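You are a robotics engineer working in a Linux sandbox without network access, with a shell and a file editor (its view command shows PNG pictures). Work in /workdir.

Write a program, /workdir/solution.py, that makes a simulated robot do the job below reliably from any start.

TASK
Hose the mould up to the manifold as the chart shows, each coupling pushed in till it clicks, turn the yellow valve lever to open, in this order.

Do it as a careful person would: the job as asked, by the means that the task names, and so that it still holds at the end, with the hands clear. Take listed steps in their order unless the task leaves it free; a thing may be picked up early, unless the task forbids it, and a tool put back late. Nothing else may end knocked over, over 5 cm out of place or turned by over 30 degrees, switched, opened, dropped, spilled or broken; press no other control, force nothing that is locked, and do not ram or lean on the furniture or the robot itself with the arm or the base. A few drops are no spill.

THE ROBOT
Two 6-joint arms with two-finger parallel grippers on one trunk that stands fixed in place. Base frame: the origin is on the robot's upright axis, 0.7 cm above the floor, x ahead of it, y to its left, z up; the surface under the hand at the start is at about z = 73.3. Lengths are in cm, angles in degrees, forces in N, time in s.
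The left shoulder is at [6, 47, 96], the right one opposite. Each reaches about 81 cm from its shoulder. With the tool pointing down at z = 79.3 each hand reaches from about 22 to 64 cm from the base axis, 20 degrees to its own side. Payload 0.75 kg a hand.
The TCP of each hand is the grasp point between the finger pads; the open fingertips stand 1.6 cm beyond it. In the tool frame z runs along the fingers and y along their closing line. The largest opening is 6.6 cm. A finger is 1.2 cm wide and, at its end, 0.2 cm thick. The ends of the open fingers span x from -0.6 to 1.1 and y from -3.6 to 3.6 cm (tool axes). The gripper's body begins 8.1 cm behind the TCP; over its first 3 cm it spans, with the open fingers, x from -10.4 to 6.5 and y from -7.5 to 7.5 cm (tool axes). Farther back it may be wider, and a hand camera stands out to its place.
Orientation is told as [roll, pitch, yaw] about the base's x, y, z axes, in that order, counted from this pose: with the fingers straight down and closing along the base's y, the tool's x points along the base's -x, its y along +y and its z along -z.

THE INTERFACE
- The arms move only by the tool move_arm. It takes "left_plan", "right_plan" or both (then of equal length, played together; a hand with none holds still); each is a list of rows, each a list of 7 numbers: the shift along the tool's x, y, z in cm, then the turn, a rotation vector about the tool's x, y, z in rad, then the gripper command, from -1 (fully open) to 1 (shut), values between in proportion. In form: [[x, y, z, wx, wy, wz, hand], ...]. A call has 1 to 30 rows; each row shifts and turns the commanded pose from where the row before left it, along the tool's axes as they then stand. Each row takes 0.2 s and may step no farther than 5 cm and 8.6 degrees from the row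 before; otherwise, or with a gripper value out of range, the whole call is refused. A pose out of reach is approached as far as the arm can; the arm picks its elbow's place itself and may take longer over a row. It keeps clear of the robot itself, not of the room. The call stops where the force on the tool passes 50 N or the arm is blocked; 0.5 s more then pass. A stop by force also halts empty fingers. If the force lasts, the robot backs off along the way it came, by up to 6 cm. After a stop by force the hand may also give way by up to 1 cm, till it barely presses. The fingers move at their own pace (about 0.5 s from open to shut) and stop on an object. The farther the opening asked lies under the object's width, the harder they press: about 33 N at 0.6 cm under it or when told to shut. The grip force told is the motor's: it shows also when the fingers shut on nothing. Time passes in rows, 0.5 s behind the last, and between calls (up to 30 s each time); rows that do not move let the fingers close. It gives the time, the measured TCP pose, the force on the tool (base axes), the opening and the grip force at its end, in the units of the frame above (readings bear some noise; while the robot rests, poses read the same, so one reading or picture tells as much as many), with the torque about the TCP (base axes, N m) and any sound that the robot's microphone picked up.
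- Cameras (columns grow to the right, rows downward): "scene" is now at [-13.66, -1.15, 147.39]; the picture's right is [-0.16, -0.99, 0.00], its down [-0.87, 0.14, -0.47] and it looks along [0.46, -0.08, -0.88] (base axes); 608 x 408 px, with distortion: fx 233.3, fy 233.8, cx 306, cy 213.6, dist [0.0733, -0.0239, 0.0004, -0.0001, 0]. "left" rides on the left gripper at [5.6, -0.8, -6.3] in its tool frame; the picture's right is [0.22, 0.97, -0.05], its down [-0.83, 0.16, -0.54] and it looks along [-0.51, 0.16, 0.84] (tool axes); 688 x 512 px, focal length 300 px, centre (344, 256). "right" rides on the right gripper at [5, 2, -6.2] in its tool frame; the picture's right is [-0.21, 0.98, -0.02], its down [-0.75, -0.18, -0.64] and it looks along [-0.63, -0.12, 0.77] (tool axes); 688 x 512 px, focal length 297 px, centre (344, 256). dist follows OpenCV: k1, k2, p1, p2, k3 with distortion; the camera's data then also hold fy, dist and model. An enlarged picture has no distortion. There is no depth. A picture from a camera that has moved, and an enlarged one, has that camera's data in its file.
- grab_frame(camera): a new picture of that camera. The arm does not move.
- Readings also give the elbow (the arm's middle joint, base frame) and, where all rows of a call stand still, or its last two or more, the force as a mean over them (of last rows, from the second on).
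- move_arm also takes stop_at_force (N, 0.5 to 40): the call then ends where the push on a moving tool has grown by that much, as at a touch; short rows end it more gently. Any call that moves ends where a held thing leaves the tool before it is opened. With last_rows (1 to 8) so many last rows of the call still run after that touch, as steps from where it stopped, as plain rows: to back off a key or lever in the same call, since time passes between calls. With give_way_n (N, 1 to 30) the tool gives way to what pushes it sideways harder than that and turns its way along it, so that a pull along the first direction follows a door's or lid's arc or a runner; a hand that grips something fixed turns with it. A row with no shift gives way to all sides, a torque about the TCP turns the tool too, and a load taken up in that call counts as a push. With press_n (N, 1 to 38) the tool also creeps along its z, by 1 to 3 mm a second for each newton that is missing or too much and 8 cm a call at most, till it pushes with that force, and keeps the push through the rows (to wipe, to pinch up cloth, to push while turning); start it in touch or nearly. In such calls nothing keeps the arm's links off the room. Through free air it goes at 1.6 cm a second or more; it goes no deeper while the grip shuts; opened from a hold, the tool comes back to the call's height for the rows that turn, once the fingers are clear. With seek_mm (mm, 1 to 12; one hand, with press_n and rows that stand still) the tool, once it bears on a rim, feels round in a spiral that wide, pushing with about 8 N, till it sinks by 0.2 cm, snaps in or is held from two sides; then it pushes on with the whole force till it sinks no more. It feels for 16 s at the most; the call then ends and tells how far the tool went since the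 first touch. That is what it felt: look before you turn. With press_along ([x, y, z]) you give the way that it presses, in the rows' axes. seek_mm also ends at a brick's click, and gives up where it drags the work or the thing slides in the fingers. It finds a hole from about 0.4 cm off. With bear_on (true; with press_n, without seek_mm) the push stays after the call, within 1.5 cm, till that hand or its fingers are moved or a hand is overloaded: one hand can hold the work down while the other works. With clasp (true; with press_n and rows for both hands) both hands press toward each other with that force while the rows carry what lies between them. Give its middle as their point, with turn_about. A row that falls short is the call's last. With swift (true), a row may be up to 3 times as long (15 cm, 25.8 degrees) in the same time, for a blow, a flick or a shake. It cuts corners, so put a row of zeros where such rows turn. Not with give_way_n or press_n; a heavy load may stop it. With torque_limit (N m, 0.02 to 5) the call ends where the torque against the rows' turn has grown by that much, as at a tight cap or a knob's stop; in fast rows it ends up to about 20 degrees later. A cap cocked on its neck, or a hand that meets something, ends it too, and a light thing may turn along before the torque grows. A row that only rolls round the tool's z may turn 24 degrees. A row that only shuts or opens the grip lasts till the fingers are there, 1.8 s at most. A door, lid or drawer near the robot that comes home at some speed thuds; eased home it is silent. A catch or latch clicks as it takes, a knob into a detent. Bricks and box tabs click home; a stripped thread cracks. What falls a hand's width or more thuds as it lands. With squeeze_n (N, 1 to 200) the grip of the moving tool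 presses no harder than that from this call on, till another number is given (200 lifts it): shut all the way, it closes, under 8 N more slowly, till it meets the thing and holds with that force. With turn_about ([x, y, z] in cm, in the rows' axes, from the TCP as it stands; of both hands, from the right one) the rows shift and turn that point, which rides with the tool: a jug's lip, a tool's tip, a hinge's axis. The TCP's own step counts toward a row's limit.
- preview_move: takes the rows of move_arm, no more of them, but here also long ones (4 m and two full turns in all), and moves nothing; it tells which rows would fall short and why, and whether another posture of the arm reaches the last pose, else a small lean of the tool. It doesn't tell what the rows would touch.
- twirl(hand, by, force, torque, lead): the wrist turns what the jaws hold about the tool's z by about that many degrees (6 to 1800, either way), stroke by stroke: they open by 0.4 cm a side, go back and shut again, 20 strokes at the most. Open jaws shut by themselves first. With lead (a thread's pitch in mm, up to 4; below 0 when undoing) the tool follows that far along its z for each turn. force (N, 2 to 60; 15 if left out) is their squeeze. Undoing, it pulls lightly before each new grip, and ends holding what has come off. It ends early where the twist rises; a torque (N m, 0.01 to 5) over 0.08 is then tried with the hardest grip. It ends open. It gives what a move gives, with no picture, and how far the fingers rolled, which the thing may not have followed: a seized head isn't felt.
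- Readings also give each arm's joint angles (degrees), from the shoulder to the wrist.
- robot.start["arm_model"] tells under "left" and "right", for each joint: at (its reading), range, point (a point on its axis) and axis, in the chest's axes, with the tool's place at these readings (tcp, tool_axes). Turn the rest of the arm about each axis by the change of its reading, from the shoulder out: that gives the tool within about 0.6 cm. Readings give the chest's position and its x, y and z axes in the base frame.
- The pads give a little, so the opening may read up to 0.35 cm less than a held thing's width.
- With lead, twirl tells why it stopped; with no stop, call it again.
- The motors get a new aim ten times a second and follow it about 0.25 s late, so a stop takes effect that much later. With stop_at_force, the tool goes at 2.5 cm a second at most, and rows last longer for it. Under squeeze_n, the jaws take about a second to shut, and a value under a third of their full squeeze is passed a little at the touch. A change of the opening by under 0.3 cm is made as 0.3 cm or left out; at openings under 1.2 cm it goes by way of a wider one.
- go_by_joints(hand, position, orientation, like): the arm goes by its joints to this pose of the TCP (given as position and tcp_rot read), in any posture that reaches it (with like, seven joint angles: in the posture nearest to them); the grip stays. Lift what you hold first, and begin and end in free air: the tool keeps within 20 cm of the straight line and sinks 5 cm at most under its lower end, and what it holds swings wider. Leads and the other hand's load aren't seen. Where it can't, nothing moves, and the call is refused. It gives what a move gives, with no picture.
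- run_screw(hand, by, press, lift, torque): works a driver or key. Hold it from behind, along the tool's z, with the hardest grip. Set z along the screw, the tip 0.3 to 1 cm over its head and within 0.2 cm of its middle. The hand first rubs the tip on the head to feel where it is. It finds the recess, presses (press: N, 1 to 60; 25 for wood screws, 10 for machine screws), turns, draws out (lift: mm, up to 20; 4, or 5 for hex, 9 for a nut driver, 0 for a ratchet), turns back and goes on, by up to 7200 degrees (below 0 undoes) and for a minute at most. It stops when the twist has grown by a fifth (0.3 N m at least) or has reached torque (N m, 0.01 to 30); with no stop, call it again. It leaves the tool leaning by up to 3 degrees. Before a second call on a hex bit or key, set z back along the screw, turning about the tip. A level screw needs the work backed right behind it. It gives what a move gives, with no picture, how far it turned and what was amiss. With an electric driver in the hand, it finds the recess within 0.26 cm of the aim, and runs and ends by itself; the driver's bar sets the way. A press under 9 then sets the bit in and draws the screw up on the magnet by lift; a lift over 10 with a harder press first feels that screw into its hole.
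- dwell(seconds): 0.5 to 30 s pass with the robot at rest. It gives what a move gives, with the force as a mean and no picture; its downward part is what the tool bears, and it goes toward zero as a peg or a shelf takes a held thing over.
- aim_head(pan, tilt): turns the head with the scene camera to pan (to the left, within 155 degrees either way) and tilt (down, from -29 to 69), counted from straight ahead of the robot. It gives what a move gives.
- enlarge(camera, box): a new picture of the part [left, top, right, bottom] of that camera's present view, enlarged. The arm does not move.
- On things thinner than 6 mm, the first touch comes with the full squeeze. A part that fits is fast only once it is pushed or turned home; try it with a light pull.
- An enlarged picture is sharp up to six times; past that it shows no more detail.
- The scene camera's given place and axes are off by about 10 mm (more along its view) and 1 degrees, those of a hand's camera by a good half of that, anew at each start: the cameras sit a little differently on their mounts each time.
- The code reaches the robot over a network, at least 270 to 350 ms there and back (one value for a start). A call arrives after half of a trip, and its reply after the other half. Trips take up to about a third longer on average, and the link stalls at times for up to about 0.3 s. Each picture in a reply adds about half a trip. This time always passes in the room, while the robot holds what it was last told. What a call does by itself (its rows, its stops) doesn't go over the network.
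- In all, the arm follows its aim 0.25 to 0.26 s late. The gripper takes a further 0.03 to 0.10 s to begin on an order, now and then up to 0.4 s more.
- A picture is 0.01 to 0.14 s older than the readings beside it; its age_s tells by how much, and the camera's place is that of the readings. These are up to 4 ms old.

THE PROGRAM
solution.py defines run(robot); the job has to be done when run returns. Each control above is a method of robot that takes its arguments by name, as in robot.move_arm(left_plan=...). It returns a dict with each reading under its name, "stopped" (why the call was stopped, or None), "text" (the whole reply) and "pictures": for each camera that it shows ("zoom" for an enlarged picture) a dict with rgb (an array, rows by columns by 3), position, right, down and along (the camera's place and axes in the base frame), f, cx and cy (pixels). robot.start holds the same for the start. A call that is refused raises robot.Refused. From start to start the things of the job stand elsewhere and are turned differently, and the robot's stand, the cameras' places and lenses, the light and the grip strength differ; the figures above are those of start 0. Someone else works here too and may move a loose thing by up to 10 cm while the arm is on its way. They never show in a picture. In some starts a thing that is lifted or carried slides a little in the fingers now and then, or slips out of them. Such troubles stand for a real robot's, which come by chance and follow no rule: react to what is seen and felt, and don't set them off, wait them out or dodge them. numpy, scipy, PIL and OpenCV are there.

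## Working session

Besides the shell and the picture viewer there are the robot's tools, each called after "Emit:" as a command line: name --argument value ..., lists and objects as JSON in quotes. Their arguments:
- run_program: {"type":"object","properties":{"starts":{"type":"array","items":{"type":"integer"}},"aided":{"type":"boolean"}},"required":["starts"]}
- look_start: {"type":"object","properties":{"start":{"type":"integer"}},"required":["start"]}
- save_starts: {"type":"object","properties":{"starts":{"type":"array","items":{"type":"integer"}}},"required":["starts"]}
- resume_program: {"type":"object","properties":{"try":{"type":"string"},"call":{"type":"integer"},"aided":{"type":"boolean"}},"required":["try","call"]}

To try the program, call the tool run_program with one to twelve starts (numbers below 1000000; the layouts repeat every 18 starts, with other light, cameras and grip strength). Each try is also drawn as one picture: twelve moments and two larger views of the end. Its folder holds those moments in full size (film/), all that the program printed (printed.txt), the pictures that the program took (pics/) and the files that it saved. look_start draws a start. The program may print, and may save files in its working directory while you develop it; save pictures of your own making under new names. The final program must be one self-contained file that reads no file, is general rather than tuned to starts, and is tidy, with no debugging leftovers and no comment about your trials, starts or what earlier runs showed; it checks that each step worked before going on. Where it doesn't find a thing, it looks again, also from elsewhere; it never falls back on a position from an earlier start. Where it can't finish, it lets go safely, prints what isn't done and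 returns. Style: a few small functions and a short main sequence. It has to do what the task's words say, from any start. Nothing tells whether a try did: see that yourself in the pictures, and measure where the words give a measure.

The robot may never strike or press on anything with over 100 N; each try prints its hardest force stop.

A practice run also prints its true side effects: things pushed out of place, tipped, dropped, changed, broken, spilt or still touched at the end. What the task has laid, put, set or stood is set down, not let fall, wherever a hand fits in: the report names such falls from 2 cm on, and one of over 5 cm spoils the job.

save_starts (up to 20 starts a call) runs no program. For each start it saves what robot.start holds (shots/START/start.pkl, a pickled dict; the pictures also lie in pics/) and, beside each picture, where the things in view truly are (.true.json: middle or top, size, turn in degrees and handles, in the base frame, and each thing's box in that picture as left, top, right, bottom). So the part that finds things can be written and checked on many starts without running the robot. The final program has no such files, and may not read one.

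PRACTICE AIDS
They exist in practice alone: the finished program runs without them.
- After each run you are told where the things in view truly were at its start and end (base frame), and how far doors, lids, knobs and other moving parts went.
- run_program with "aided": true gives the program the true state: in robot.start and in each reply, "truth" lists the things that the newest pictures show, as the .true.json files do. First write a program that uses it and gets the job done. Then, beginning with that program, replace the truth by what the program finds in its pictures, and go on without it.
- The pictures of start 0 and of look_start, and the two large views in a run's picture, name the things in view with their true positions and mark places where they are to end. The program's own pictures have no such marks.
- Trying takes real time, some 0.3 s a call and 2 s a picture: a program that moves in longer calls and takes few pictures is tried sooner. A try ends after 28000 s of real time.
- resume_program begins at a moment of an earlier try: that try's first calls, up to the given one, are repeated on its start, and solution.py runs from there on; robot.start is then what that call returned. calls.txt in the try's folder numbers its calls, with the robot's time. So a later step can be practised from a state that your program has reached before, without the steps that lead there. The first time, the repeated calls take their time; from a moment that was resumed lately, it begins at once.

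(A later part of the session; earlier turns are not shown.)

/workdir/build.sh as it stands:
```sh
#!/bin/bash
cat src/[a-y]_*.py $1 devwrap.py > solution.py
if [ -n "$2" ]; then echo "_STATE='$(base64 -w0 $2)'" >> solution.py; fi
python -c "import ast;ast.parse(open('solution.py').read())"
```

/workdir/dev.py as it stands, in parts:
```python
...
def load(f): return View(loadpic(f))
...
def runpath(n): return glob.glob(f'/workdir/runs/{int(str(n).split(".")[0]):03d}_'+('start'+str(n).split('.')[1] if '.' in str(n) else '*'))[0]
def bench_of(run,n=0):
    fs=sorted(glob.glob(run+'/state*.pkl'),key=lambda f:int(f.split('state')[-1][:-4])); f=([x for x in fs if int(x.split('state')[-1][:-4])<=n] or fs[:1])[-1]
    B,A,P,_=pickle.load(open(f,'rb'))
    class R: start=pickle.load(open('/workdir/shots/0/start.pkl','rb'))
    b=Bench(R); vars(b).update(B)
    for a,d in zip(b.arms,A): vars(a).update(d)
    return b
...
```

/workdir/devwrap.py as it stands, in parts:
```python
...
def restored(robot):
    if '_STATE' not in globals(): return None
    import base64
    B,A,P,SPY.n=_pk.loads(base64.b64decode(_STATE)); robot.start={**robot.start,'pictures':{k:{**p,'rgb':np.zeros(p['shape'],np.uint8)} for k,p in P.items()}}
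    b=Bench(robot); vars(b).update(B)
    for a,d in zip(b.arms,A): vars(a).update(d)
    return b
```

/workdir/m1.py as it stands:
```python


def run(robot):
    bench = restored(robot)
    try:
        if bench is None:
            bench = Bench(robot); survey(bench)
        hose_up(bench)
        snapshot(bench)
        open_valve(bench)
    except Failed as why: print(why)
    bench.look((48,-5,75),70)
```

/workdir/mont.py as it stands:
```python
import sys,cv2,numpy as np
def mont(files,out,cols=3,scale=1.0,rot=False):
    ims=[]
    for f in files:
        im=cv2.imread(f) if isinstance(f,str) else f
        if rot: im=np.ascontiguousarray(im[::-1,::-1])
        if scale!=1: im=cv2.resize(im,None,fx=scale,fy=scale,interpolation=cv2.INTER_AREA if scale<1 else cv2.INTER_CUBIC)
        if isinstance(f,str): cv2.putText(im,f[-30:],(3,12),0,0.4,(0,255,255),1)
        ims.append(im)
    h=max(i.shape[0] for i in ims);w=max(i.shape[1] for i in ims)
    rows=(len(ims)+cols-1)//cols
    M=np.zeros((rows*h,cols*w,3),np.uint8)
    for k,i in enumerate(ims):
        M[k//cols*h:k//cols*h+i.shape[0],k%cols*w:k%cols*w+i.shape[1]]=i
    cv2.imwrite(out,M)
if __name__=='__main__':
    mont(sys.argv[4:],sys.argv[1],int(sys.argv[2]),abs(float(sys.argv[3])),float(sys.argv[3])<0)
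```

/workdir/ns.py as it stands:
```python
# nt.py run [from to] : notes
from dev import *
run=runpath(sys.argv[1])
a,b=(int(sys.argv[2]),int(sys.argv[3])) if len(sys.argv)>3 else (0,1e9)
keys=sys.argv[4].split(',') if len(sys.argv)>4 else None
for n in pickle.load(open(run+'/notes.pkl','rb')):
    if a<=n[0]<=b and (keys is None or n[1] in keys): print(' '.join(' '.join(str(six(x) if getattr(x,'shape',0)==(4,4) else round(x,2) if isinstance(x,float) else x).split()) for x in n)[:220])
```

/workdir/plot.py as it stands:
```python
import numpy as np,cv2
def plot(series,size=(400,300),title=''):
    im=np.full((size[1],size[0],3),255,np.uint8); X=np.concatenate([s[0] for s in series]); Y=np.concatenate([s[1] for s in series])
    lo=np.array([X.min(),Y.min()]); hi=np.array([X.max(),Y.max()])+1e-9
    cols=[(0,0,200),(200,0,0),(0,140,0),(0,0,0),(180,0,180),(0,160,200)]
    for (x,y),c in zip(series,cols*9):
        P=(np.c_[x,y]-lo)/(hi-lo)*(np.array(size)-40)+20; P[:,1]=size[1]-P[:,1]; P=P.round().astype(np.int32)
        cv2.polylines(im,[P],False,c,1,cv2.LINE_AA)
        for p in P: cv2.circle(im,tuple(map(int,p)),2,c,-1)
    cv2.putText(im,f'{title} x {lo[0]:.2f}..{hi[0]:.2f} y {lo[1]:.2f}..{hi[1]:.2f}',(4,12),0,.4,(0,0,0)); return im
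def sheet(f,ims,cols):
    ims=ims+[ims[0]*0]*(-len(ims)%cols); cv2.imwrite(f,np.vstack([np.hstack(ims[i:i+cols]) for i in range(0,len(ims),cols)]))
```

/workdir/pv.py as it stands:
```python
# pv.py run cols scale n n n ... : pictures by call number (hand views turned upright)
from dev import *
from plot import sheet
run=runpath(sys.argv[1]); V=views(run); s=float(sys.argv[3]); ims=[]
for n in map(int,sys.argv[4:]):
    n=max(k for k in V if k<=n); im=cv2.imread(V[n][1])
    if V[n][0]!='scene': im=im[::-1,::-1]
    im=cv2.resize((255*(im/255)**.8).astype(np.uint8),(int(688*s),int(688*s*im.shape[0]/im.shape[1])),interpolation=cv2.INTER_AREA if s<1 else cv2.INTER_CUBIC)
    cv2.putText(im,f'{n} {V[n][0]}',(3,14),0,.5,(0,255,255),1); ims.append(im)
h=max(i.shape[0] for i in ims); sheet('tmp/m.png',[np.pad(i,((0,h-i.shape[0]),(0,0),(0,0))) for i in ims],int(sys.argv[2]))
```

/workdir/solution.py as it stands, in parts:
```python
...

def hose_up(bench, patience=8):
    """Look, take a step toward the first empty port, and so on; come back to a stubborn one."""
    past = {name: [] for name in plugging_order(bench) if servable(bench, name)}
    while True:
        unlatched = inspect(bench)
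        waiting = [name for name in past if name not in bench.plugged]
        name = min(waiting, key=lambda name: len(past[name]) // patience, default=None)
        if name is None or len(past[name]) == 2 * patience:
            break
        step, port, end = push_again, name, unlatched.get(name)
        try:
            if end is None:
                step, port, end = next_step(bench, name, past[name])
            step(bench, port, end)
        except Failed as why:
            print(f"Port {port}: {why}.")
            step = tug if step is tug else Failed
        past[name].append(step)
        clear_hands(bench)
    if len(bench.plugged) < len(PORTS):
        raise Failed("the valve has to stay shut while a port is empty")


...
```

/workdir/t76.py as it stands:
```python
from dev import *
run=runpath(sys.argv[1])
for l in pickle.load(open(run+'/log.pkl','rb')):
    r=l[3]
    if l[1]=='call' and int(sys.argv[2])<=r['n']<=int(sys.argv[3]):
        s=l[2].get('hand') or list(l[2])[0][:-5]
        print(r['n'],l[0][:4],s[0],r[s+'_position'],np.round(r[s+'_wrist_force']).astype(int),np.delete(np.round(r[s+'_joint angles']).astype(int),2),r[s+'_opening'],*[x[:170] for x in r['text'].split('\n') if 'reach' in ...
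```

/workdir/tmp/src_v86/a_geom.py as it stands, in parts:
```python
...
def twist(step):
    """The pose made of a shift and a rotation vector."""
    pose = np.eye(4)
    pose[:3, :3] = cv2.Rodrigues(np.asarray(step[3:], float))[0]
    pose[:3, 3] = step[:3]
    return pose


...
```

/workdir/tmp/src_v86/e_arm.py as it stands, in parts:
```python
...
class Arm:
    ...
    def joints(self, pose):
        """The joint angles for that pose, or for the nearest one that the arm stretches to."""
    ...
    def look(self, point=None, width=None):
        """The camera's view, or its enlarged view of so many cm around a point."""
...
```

View /workdir/tmp/m.png

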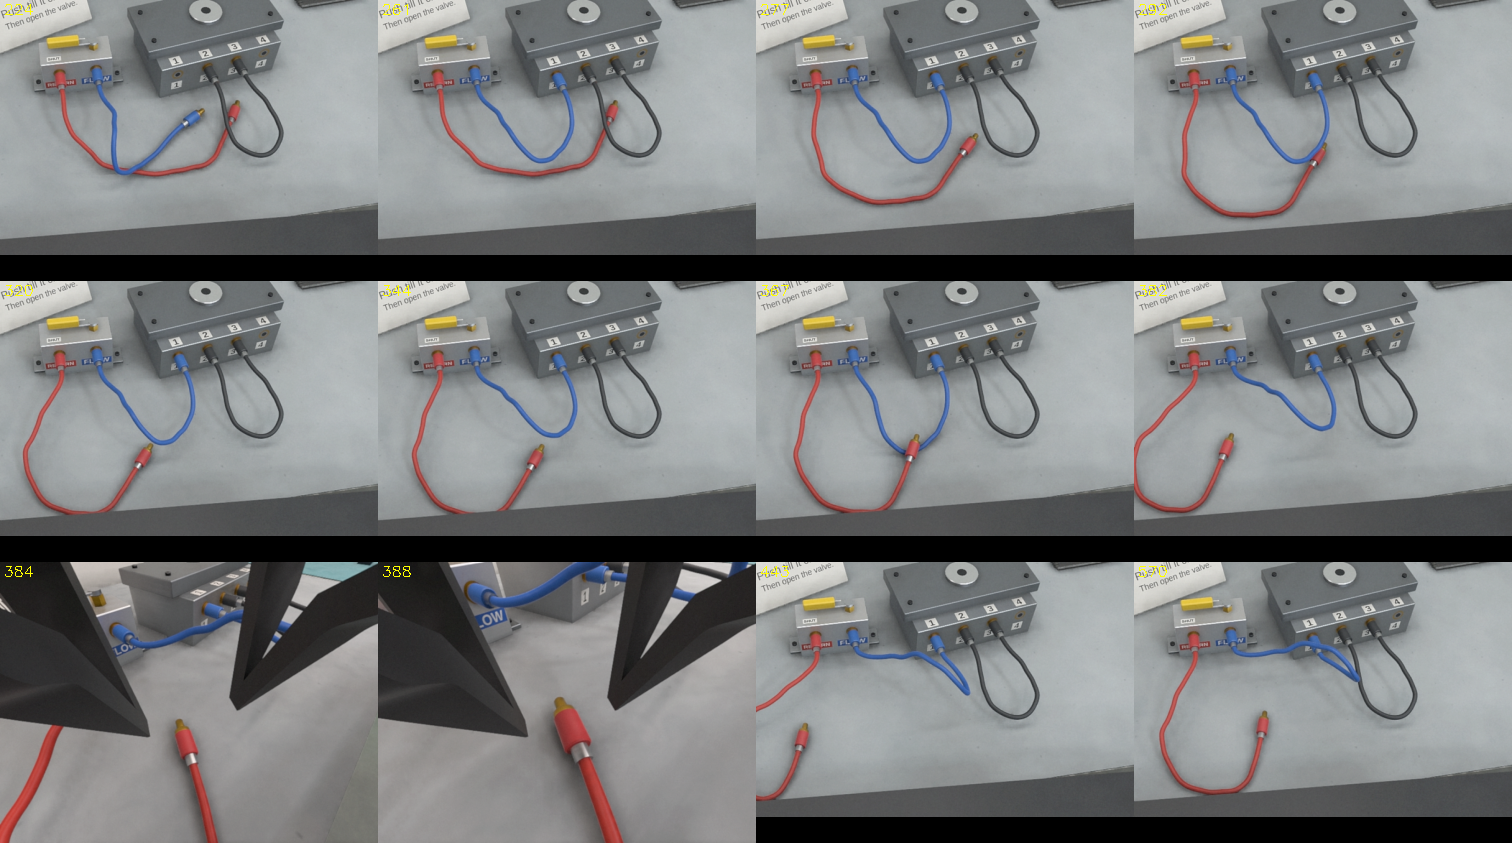

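```bash
cd /workdir && ./build.sh m1.py; awk '{printf "%s", ($4=="move_arm"?sprintf("m%.0f",$2-p):$4=="enlarge"?"E":$4=="grab_frame"?"g":$4=="go_by_joints"?"J"$1"\n":"?"); p=$2}' runs/086_start346/calls.txt | sed -n '12,19p'
```

```text
EEEEEEEm5gJ258
m5gJ261
m4gJ264
m8m3m3m1m2m5m1m2m2J274
EEEEm6gm3gm2gm2m2m1m6m1m6m2m2m1m2m3J296
EEEEm6gm3gm2gm1m2m1m5m1m5m2m2m1m3m2J318
EEEEm7m3m2m1m2m6m1m2m2J332
EEEEm7gm3gm2gm1m2m1m6m1m6m2m2m1m3m2J354
```

Emit:
run_program --starts '[346]' --aided true

```text
start 346: the program ran to its end; ended at 613 s after 343 calls; force stops 0; side effects: none; picture: runs/087_start346/film.png
truly, at the start (base frame, cm): black hose middle [31.3, 11.1, 74.6]; black coupling middle [42.6, 17.0, 74.9], turned -88.0 degrees; black coupling middle [40.1, 2.0, 74.9], turned -110.0 degrees; red hose middle [30.7, -18.4, 74.5]; red coupling middle [41.3, -5.2, 74.9], turned -73.0 degrees; red coupling middle [42.2, -25.7, 74.9], turned -67.0 degrees; blue hose middle [27.8, -25.3, 74.8]; blue coupling middle [40.3, -20.1, 74.9], turned -97.0 degrees; blue coupling middle [35.9, -35.5, 74.9], turned -108.0 degrees; yellow valve lever middle [52.6, 3.2, 84.0], turned to 0.0 degrees (shut 0.0, open 90.0)
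truly, at the end (base frame, cm): black hose middle [38.3, -26.7, 78.1]; black coupling middle [47.6, -21.4, 79.6], turned -77.0 degrees; black coupling middle [48.9, -26.8, 79.6], turned -76.0 degrees; red hose middle [42.6, -14.6, 81.3]; red coupling middle [48.2, 4.7, 79.6], turned -83.0 degrees; red coupling middle [50.2, -32.3, 79.6], turned -77.0 degrees; blue hose middle [40.8, -13.2, 80.0]; blue coupling middle [46.3, -15.9, 79.6], turned 104.0 degrees; blue coupling middle [48.6, -1.6, 79.6], turned -84.0 degrees; yellow valve lever middle [57.4, -0.9, 84.0], turned to 90.0 degrees (shut 0.0, open 90.0); red tape gun middle [35.1, 76.1, 76.9], turned 9.0 degrees
truly, parts that move: yellow valve lever turns from 0 (shut) to 90 (open) degrees: 0 at the start, 0 to 90 on the way, 90 at the end
```

```bash
cd /workdir && python su.py 87; f=$(ls runs/087_start346/state*.pkl | sed 's/.*state//;s/.pkl//' | sort -n | tail -3 | head -1); echo $f; ./build.sh m1.py runs/087_start346/state$f.pkl; sed -i 's/def hose_up(bench, patience=8)/def hose_up(bench, patience=1)/' solution.py
```

```text
087_start346 @47 3 r0.2 t22 F28 | @84 2 r1.0 t16 op1.73 F24 | @118 RET r0.5 t16 h31 F24 | @152 FLO r0.8 t10 F28 | @187 1 r1.0 t16 F24 | @221 TUG red r t-2 op0.61 | @235 TUG red r t-2 op0.65 | @249 TUG red r t-2 op0.58 | @263 4 r1.0 t10 F28 | @300 lever [89, 0]
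263
```

Emit:
resume_program --try "086_start346" --call 332 --aided true

```text
start 346: the program ran to its end; ended at 716 s after 47 calls; force stops 0; side effects: none; picture: runs/088_start346/film.png
truly, at the start (base frame, cm): black hose middle [31.3, 11.1, 74.6]; black coupling middle [42.6, 17.0, 74.9], turned -88.0 degrees; black coupling middle [40.1, 2.0, 74.9], turned -110.0 degrees; red hose middle [30.7, -18.4, 74.5]; red coupling middle [41.3, -5.2, 74.9], turned -73.0 degrees; red coupling middle [42.2, -25.7, 74.9], turned -67.0 degrees; blue hose middle [27.8, -25.3, 74.8]; blue coupling middle [40.3, -20.1, 74.9], turned -97.0 degrees; blue coupling middle [35.9, -35.5, 74.9], turned -108.0 degrees; yellow valve lever middle [52.6, 3.2, 84.0], turned to 0.0 degrees (shut 0.0, open 90.0)
truly, at the end (base frame, cm): black hose middle [38.3, -26.7, 78.1]; black coupling middle [47.6, -21.4, 79.6], turned -77.0 degrees; black coupling middle [48.9, -26.8, 79.6], turned -76.0 degrees; red hose middle [31.5, 1.0, 76.3]; red coupling middle [48.2, 4.8, 79.6], turned -86.0 degrees; red coupling middle [36.8, -6.9, 75.1], turned -81.0 degrees; blue hose middle [38.1, -8.3, 78.3]; blue coupling middle [46.3, -15.8, 79.6], turned 102.0 degrees; blue coupling middle [48.6, -1.7, 79.6], turned -84.0 degrees; yellow valve lever middle [52.6, 3.2, 84.0], turned to 0.0 degrees (shut 0.0, open 90.0); red tape gun middle [35.1, 76.1, 76.9], turned 9.0 degrees
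truly, parts that move: yellow valve lever turns from 0 (shut) to 90 (open) degrees: 0 at the start, 0 to 0 on the way, 0 at the end
Port 4: the right arm was stopped.
Port 4: the right arm was stopped.
the valve has to stay shut while a port is empty
```

```bash
cd /workdir && python ns.py 88 0 999 PLAN,route,STOP | cut -c1-220; python t76.py 88 275 279 | cut -c1-300
```

```text
267 PLAN red 4 right 1.0 [-0.4 0. -0.85 0. 10. 0. ] (False, np.False_, False, np.float64(36.09130025094578))
276 route [32.95 -0.31 85.85] [ 39.22 -16.5 85.85] [ 45.5 -32.69 85.85] 46.6
277 STOP ['stopped in row 26 (right hand): the arm was blocked; the commanded pose is now the measured one']
278 route [ 42.11 -26.05 85.85] [ 37.77 -10.07 85.85] [33.43 -0.08 85.85] 11.16
289 PLAN red 4 right 1.0 [-0.4 0. -0.85 0. 10. 0. ] (False, np.False_, False, np.float64(35.84408555512232))
298 route [33.32 -0.42 85.85] [ 39.41 -16.55 85.85] [ 45.5 -32.69 85.85] 46.6
299 STOP ['stopped in row 26 (right hand): the arm was blocked; the commanded pose is now the measured one']
300 route [ 41.98 -26.23 85.85] [ 34.92 -13.22 85.85] [33.86 -0.21 85.85] 11.16
275 move r [32.93, -0.45, 75.9] [0 1 4] [61 52 67 -3 62 89] 3.26
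276 move r [32.94, -0.45, 75.89] [-2 -3  6] [61 52 67 -3 62 89] 1.64
277 move r [42.23, -26.01, 83.73] [-4  3 -5] [ 28  20 109   6  44   6] 1.66 stopped in row 26 (right hand): the arm was blocked; the commanded pose is now the measured one
278 move r [42.22, -26.01, 83.74] [-5  3 -5] [ 28  20 109   6  44   6] 1.66
279 move r [35.2, -0.72, 80.89] [2 2 4] [58 48 63  0 68 84] 1.66
```

```bash
cd /workdir && rm -f tmp/m.png; cat > t85.py <<'E'
from dev import *
from plot import sheet
run=runpath('88'); b=bench_of(run); a=b.arms[1]; aim=a.home
for l in pickle.load(open(run+'/log.pkl','rb')):
    r=l[3]
    if l[0]=='move_arm' and r['n']<=277:
        for i,row in enumerate(l[2]['right_plan']):
            aim=aim@twist(np.array(row[:6])*np.tile([-1,1,-1],2))
            if r['n']==277 and i in(22,24,25,26,29): print(i+1,aim[:3,3],np.degrees(a.joints(aim)))
        if r['n']==277: print(r['right_torque'],r['time']-t)
        t=r['time']
print(sorted(os.listdir(run+'/film')))
F=sorted(glob.glob(run+'/film/*.png')); print(cv2.imread(F[0]).shape)
E
python t85.py; sed -n '12,16p;34,38p' runs/088_start346/calls.txt
```

```text
23 [ 45.54 -32.66  85.99] [18.69 27.86 97.52  3.67 45.15  8.91]
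25 [ 45.6  -32.79  82.52] [18.69 31.94 99.22  3.44 39.37  9.21]
26 [ 45.63 -32.86  80.79] [18.69 34.18 99.79  3.32 36.57  9.37]
27 [ 45.63 -32.86  80.79] [18.69 34.18 99.79  3.32 36.57  9.37]
[0.08, -0.29, 0.11] 6.100000000000023
['00_0s.png', '01_27s.png', '02_68s.png', '03_97s.png', '04_129s.png', '05_164s.png', '06_226s.png', '07_284s.png', '08_354s.png', '09_440s.png', '10_613s.png', '11_716s.png']
(400, 640, 3)
12 19.4 s move_arm
13 19.7 s enlarge
14 22.9 s move_arm
15 23.2 s enlarge
16 26.7 s move_arm
34 60.4 s move_arm
35 60.7 s enlarge
36 63.7 s move_arm
37 64.0 s enlarge
38 68.1 s move_arm
```

```bash
cd /workdir && grep -n "" runs/088_start346/calls.txt | sed -n '344,348p'; cat > m11.py <<'E'


def run(robot):
    bench = restored(robot)
    bench.look((40,-12,78),60)
E
./build.sh m11.py runs/087_start346/state263.pkl
```

```text
344:344 641.3 s move_arm
345:345 642.5 s move_arm
346:346 648.6 s move_arm
347:347 649.8 s move_arm
348:348 655.3 s move_arm
```

Emit:
resume_program --try "088_start346" --call 346 --aided true

```text
start 346: the program ran to its end; ended at 649 s after 1 calls; force stops 0; side effects: wt red hose b is still touched; picture: runs/089_start346/film.png
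truly, at the start (base frame, cm): black hose middle [31.3, 11.1, 74.6]; black coupling middle [42.6, 17.0, 74.9], turned -88.0 degrees; black coupling middle [40.1, 2.0, 74.9], turned -110.0 degrees; red hose middle [30.7, -18.4, 74.5]; red coupling middle [41.3, -5.2, 74.9], turned -73.0 degrees; red coupling middle [42.2, -25.7, 74.9], turned -67.0 degrees; blue hose middle [27.8, -25.3, 74.8]; blue coupling middle [40.3, -20.1, 74.9], turned -97.0 degrees; blue coupling middle [35.9, -35.5, 74.9], turned -108.0 degrees; yellow valve lever middle [52.6, 3.2, 84.0], turned to 0.0 degrees (shut 0.0, open 90.0)
truly, at the end (base frame, cm): black hose middle [38.3, -26.7, 78.2]; black coupling middle [47.6, -21.4, 79.6], turned -77.0 degrees; black coupling middle [48.9, -26.8, 79.6], turned -76.0 degrees; red hose middle [36.5, -11.3, 79.7]; red coupling middle [48.2, 4.8, 79.6], turned -85.0 degrees; red coupling middle [42.3, -25.6, 82.7], turned -66.0 degrees; blue hose middle [44.3, -15.7, 81.6]; blue coupling middle [46.3, -16.0, 79.6], turned 105.0 degrees; blue coupling middle [48.6, -1.7, 79.6], turned -83.0 degrees; yellow valve lever middle [52.6, 3.2, 84.0], turned to 0.0 degrees (shut 0.0, open 90.0); steel mould middle [56.8, -22.1, 79.3], turned -77.0 degrees; red tape gun middle [35.1, 76.1, 76.9], turned 9.0 degrees
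truly, parts that move: yellow valve lever turns from 0 (shut) to 90 (open) degrees: 0 at the start, 0 to 0 on the way, 0 at the end
```

```bash
cd /workdir && rm -f tmp/m.png; python pv.py 89 1 1.1 999
```

```text
(no output)
```

View /workdir/tmp/m.png

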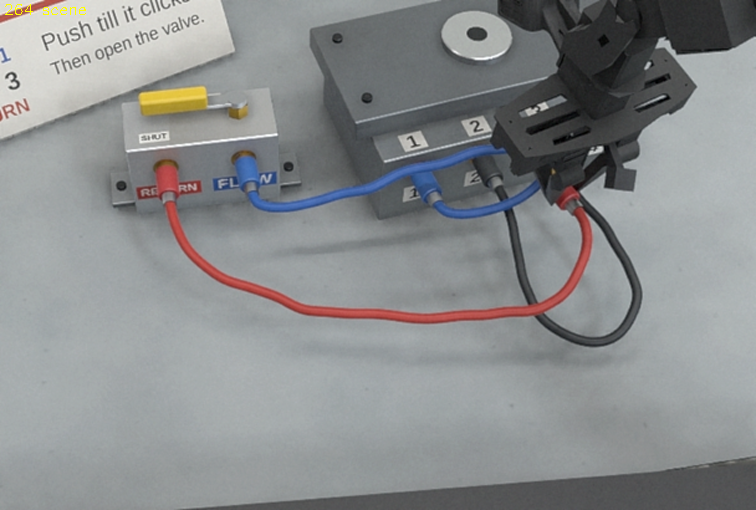

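```bash
cd /workdir && ls && wc -l src/* && cat src/g_plan.py
```

```text
ba0.py
ba1.py
ba2.py
ba3.py
ba3b.py
ba3c.py
ba4.py
base.py
build.sh
cal.py
cl.py
dev.py
devwrap.py
e1.py
e10.py
e2.py
e3.py
e4.py
e5.py
e6.py
e7.py
e8.py
e9.py
final.sh
fl.py
idk.py
jl.py
jl2.py
kin.py
m1.py
m10.py
m11.py
m2.py
m3.py
m4.py
m5.py
m6.py
m7.py
m8.py
m9.py
mont.py
ns.py
pics
plot.py
pv.py
runs
shots
solution.py
src
st.py
start0
su.py
sub.py
sv.py
t1.py
t10.py
t11.py
t12.py
t13.py
t14.py
t15.py
t16.py
t17.py
t18.py
t19.py
t2.py
t20.py
t21.py
t22.py
t23.py
t24.py
t25.py
t26.py
t27.py
t28.py
t29.py
t3.py
t30.py
t31.py
t32.py
t33.py
t34.py
t35.py
t36.py
t37.py
t38.py
t39.py
t4.py
t40.py
t41.py
t42.py
t43.py
t44.py
t45.py
t46.py
t47.py
t48.py
t49.py
t5.py
t50.py
t51.py
t52.py
t53.py
t54.py
t55.py
t56.py
t57.py
t58.py
t59.py
t6.py
t7.py
t70.py
t71.py
t72.py
t73.py
t74.py
t75.py
t76.py
t77.py
t78.py
t79.py
t8.py
t80.py
t81.py
t82.py
t83.py
t84.py
t85.py
t9.py
tab.py
tmp
   83 src/a_geom.py
  151 src/b_view.py
  118 src/c_models.py
  157 src/d_find.py
  184 src/e_arm.py
  153 src/f_bench.py
  254 src/g_plan.py
  455 src/h_work.py
   15 src/z_main.py
 1570 total


# ---------------------------------------------------------------- room and reach

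# How far the hand may lean back over the hose, and how well it then sees both tip and port.
TILTS = {-2: 0.55, 4: 0.7, 10: 0.85, 16: 1, 22: 0.85, 28: 0.3}
GRIPS = {tilt: frame((-0.4, 0, -0.85), pitch=tilt) for tilt in TILTS}  # a coupling in the hand
STRADDLE = 3.3  # the opening that passes over a sleeve

Way = namedtuple("Way", "comfort arm grip")


def clearances(bench, points):
    """How far these points are from the blocks and the plugged couplings."""
    solids = [(bench.blocks[name], *box, 0) for name in SOLIDS for box in SOLIDS[name]]
    solids += [(bench.port(name), (-6, 0, 0), (0, 0, 0), SLEEVE_RADIUS) for name in bench.plugged]
    least = np.inf
    for pose, low, high, rounding in solids:
        local = place(inv(pose), points)
        least = np.minimum(least, norm(local - np.clip(local, low, high), axis=-1) - rounding)
    return least


def comfort(bench, arm, pose):
    """Up to 1 where the hand has room and reach to spare, below 0 where it can't go."""
    points = place(pose, arm.corners(STRADDLE))
    room = min(clearances(bench, points).min(), points[:, 0].min() - BODY)
    return min(arm.spare(pose) / 25, 2.5 * (room - 0.2), 1)


def lane(bench, name):
    """The length and the bend (degrees a cm) of a run-up to that port with room for the hose."""
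    def room(choice):
        length, bend = choice
        start = bench.port(name) @ frame(yaw=bend * (length + 0.6)) @ frame((-length - TIP, 0, 0))
        return min(clearances(bench, place(start, [(-2.2, 0, 0), (-4.2, 0, 0)])).min(), 0.6)

    return max([(3, 0), (1.4, 0), (1.4, 4), (1.4, -4)], key=room)


def at_port(bench, name, roll, grip, depth, aside=0):
    """The hand's pose when the tip is at that depth, in the lane or beside it."""
    skew = lane(bench, name)[1] * (0.6 - depth + 4 * abs(aside))
    return (bench.port(name) @ frame(yaw=skew) @ frame((depth - TIP, 0, 0), roll)
            @ frame((0, aside, 0)) @ inv(grip))


def best_roll(bench, arm, grip, name):
    """The comfort of plugging with this grip, and the sideways lean that gives it."""
    def worst(roll):
        return min(comfort(bench, arm, end @ frame(roll=roll) @ inv(grip))
                   for end in ends) * (1 - abs(roll) / 100)

    ends = [at_port(bench, name, 0, frame(), depth)
            for depth in (-lane(bench, name)[0], TIP - COLLAR)]
    return max((worst(roll), roll) for roll in range(-36, 37, 6))


def plugging_ways(bench, name):
    """The better ways to reach that port, with their comfort as a share of the best."""
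    ways = [Way(best_roll(bench, arm, grip, name)[0] * TILTS[tilt], arm, grip)
            for arm, (tilt, grip) in product(bench.arms, GRIPS.items())]
    best = max(way.comfort for way in ways)
    if best <= 0:
        raise Failed("no hand can get at it")
    return [way._replace(comfort=way.comfort / best) for way in ways if way.comfort > 0.35 * best]


def span(bench, colour):
    """The length of a taut hose between its ports, round the mould's nearer corner if need be."""
    start, end = (place(inv(bench.blocks["mould"]) @ bench.port(name), EXIT)
                  for name in bench.chart[colour])
    corner = np.array([-0.5, np.copysign(12, start[1]), 0])
    hindered = abs(start[1]) > 12 and np.cross(corner - end, start - end)[2] * start[1] < 0
    return norm(start - corner) + norm(end - corner) if hindered else norm(start - end)


def servable(bench, name):
    """Whether a hand and the hose can get to that port; prints why not."""
    colour = bench.colour(name)
    try:
        plugging_ways(bench, name)
        if name == bench.chart[colour][1] and span(bench, colour) > LONGEST_HOSE:
            raise Failed(f"the {colour} hose is too short for the way the mould stands")
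    except Failed as why:
        print(f"Port {name}: {why}.")
        return False
    return True


def plugging_order(bench):
    """The mould's own loop from the right, then the other ports from the left."""
    def turn(name):
        across = any(PORTS[port][0] == "manifold" for port in bench.chart[bench.colour(name)])
        return list(PORTS).index(name) * (1 if across else -1)

    return sorted(PORTS, key=turn)


def carrying_ways(bench):
    """The ways to take hold on the bench; a sideways lean is for tight places only."""
    grips = [(1 - abs(tilt - 22) / 40, grip) for tilt, grip in GRIPS.items()]
    grips += [(0.15, raised(GRIPS[tilt], -0.2) @ frame(roll=roll))
              for tilt, roll in product((4, 22), (-16, 16))]
    return [Way(ease, arm, grip) for arm, (ease, grip) in product(bench.arms, grips)]


def best_way(bench, ways, *ends):
    """The best of these ways for a hand that also has to reach a coupling at these poses."""
    def rated(way):
        rest = min(comfort(bench, way.arm, end @ inv(way.grip)) for end in ends)
        return way._replace(comfort=min(way.comfort, 2 * rest))

    return max(map(rated, ways), key=itemgetter(0), default=Way(-1, None, None))


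def other_hoses(bench, colour):
    return np.concatenate([points for other, points in bench.hoses.items() if other != colour])


def room_at(bench, colour, places, above=0):
    """How far fingers that come down on these places stay from blocks and hoses in their way."""
    stubs = [place(bench.port(name), np.linspace(0, (-9, 0, -1), 10)) for name in bench.plugged]
    others = np.concatenate([other_hoses(bench, colour), *stubs])
    others = others[others[:, 2] > bench.top() + above]
    flare = np.interp(others[:, 2] - bench.top(), [1, 4], [0, 2])
    gaps = norm((places[..., None, :] - others) * FLAT, axis=-1) - flare
    return np.minimum(gaps.min(-1, initial=np.inf), clearances(bench, places) - 1)


def sidestep(bench, colour, end):
    """How far to its left to straddle a coupling, so that no finger lands on a hose beside it."""
    landings = place(end, [(0, 1.8, -0.3), (0, -1.8, -0.3)])
    left, right = distance(landings, other_hoses(bench, colour)).clip(max=1.9)
    return np.clip(left - right, -0.6, 0.6)


def room_later(bench, name, places):
    """The room at these places once the hoses that come before that port's have been hung."""
    order, room = plugging_order(bench), np.inf
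    for colour in {bench.colour(port) for port in set(order[:order.index(name)]) - bench.plugged}:
        if colour != bench.colour(name):
            legs = [place(bench.port(port), np.linspace(0, (-16, 0, 0), 10))
                    for port in bench.chart[colour]]
            room = min(room, np.min(distance(places * FLAT, np.linspace(*legs, 10) * FLAT)) - 1.5)
    return room


def free_spot(bench, name, end):
    """The way to carry that end to a free spot from where a hand gets on to its port; the spot."""
    def merit(spot):
        body = place(spot, [(-3, 0, 0), (0, 0, 0), (2, 0, 0)])
        return (6 * min(*room_at(bench, colour, body), room_later(bench, name, body), 4)
                - norm(body[1] - place(port, (-16, 0, 0))) - 0.7 * norm(body[1] - end[:3, 3]))

    colour, port, onward = bench.colour(name), bench.port(name), plugging_ways(bench, name)
    places = (45, 0, bench.top() + SLEEVE_RADIUS) + grid((18, 1.5), (45, 1.5), (0, 1))
    for anchor in bench.anchors(colour):
        far = distance(places, anchor)
        places = places[(far > NARROWEST_LOOP) & (far < max(norm(place(port, EXIT) - anchor), 24))]
    spots = [frame(point, yaw=np.clip(heading(pointing(point, point - end[:3, 3])), -most, most))
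             for point in places for most in (20, 50)]
    easiest = best_way(bench, carrying_ways(bench), end).comfort
    ways = [way for way in carrying_ways(bench) if way.comfort > 0.35 * easiest]
    for spring, spot in product((2.5, 1, 0), sorted(spots, key=merit, reverse=True)[:700]):
        if all(best_way(bench, onward, spot @ frame((x, y, 0))).comfort > 0.05
               for x, y in ((spring, spring), (spring, -spring), (-spring / 2, 0))):
            way = best_way(bench, ways, end, spot)
            if way.comfort > 0.05:
                return way, spot
    raise Failed("no hand can bring the coupling to a free spot")


def snags(bench, colour, way, poses):
    """Whether the hand's camera would sweep through another hose between these poses."""
    ends = [place(pose @ inv(way.grip) @ way.arm.mount, CAMERA) for pose in poses]
    return distance(np.linspace(*ends, 6), other_hoses(bench, colour)).min() < 1.5


def tug_merits(bench, colour, end, hold, goals):
    """Best are short, untried pulls with room that leave the end free and pointing ahead."""
    leash, trails = norm(end - hold), unit(end - goals)
    ends = goals + leash * trails
    on_the_way = room_at(bench, colour, np.linspace(hold[None], goals, 7), above=1.5).min(0)
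    return (8 * min(room_at(bench, colour, hold), 3) - leash * (2 + leash / 20)
            + np.interp(on_the_way, [-1, 0.5, 3], [-60, 2, 12])
            + 6 * np.minimum(room_at(bench, colour, ends), ends[:, 0] - BODY - 6).clip(max=5)
            + 30 * np.minimum(trails[:, 0], 0.7)
            + distance(goals, end) - 1.3 * distance(goals, hold)
            - 8 * sum(distance(goals, tried) < 4 for tried in bench.tugged[-5:]))


def best_tug(bench, colour, end):
    """The way to draw the end at that place into the open, and the hose's poses in that pull."""
    own, tugs = bench.hoses[colour], []
    pulls = np.concatenate([circle(0, far, "", axes=(0, 1), count=18).points for far in (6, 9, 12)])
    for i in np.flatnonzero((own[:, 2] < bench.top() + 2) & (distance(own, end) > 4))[::2]:
        near = own[distance(own, own[i]) < 2]
        axis = np.linalg.svd(near - near.mean(0))[2][0] * FLAT
        point = np.r_[own[i, :2], bench.top() + 0.7]
        goals = point + pulls
        draws = distance(goals, end) > norm(end - point) + 3
        for anchor in bench.anchors(colour):
            draws &= distance(goals, anchor) < max(norm(point - anchor) + 1, 0.85 * SPACING * i - 3)
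        merits = tug_merits(bench, colour, end, point, goals)
        tugs += [(merit, pointing(point, way), pointing(goal, way))
                 for merit, goal in zip(merits[draws], goals[draws]) for way in (axis, -axis)]
    for _, *poses in sorted(tugs, key=itemgetter(0), reverse=True):
        ways = [way for way in carrying_ways(bench) if not snags(bench, colour, way, poses)]
        way = best_way(bench, ways, *poses)
        if way.comfort > 0.2:
            return way, *poses
    raise Failed(f"no hand can get at the {colour} hose")


def route(bench, arm, colour, goal):
    """Poses that lead a held coupling round the blocks, and round or else over hanging hoses."""
    def lifted(pose, height):
        return raised(pose, bench.top() + height - pose[2, 3])

    def room(poses):
        points = np.concatenate([place(pose, body) for pose in poses])
        return clearances(bench, points).min() if min(map(arm.spare, poses)) > -4 else -1

    def hooks(poses):
        gaps = distance([pose[:3, 3] for pose in poses], loops)
        return gaps.min() < min(2.5, 0.9 * gaps[0])

    def cost(poses):
        places = np.array([pose[:3, 3] for pose in poses])
        low = places[0, 2] < bench.top() + 8
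        gaps = distance(np.linspace(places[::2], places[1:2], 12) * FLAT, loops * FLAT)
        crossing = gaps.min() < min(5, 0.9 * gaps[0].min())
        for anchor in bench.anchors(colour):
            first, middle, last = distance(places, anchor)
            crossing += 3.0 * (middle > max(first, 24 if low else last) + 1)
        return (norm(places[1] - midway[:3, 3]) * (1 if low else 3)
                + crossing * (200 if low else 40))

    start, body = arm.pose(), np.r_[arm.corners(2), [(2.6, 0, -2), (-3, 0, -1), (0, 0, -1.8)]]
    loops = np.reshape([point for other, points in bench.hoses.items() for point in points
                        if len(bench.anchors(other)) == 2], (-1, 3))
    midway = lifted(arm.path(start, goal, 2)[1], 9.3)
    routes = [(lifted(start, z), lifted(frame(aside) @ midway, z), lifted(goal, max(z, 9.3)))
              for z in (3.5, 6.5, 9.3, 11.5, 14.5) for aside in grid((18, 3), (18, 3), (0, 1))]
    for first, via, last in sorted(routes, key=cost):
        needed = np.clip(0.8 * room([first, last]), 0.8, 2.5)
        if room([via]) <= needed:
            continue
        path = arm.path(first, via, 10) + arm.path(via, last, 10)
        if room(path) > needed and not hooks(path):
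            note('route', first[:3, 3], via[:3, 3], last[:3, 3], cost((first, via, last)))  #DEV
            return first, via, last
    raise Failed("there is no way round the blocks")
```

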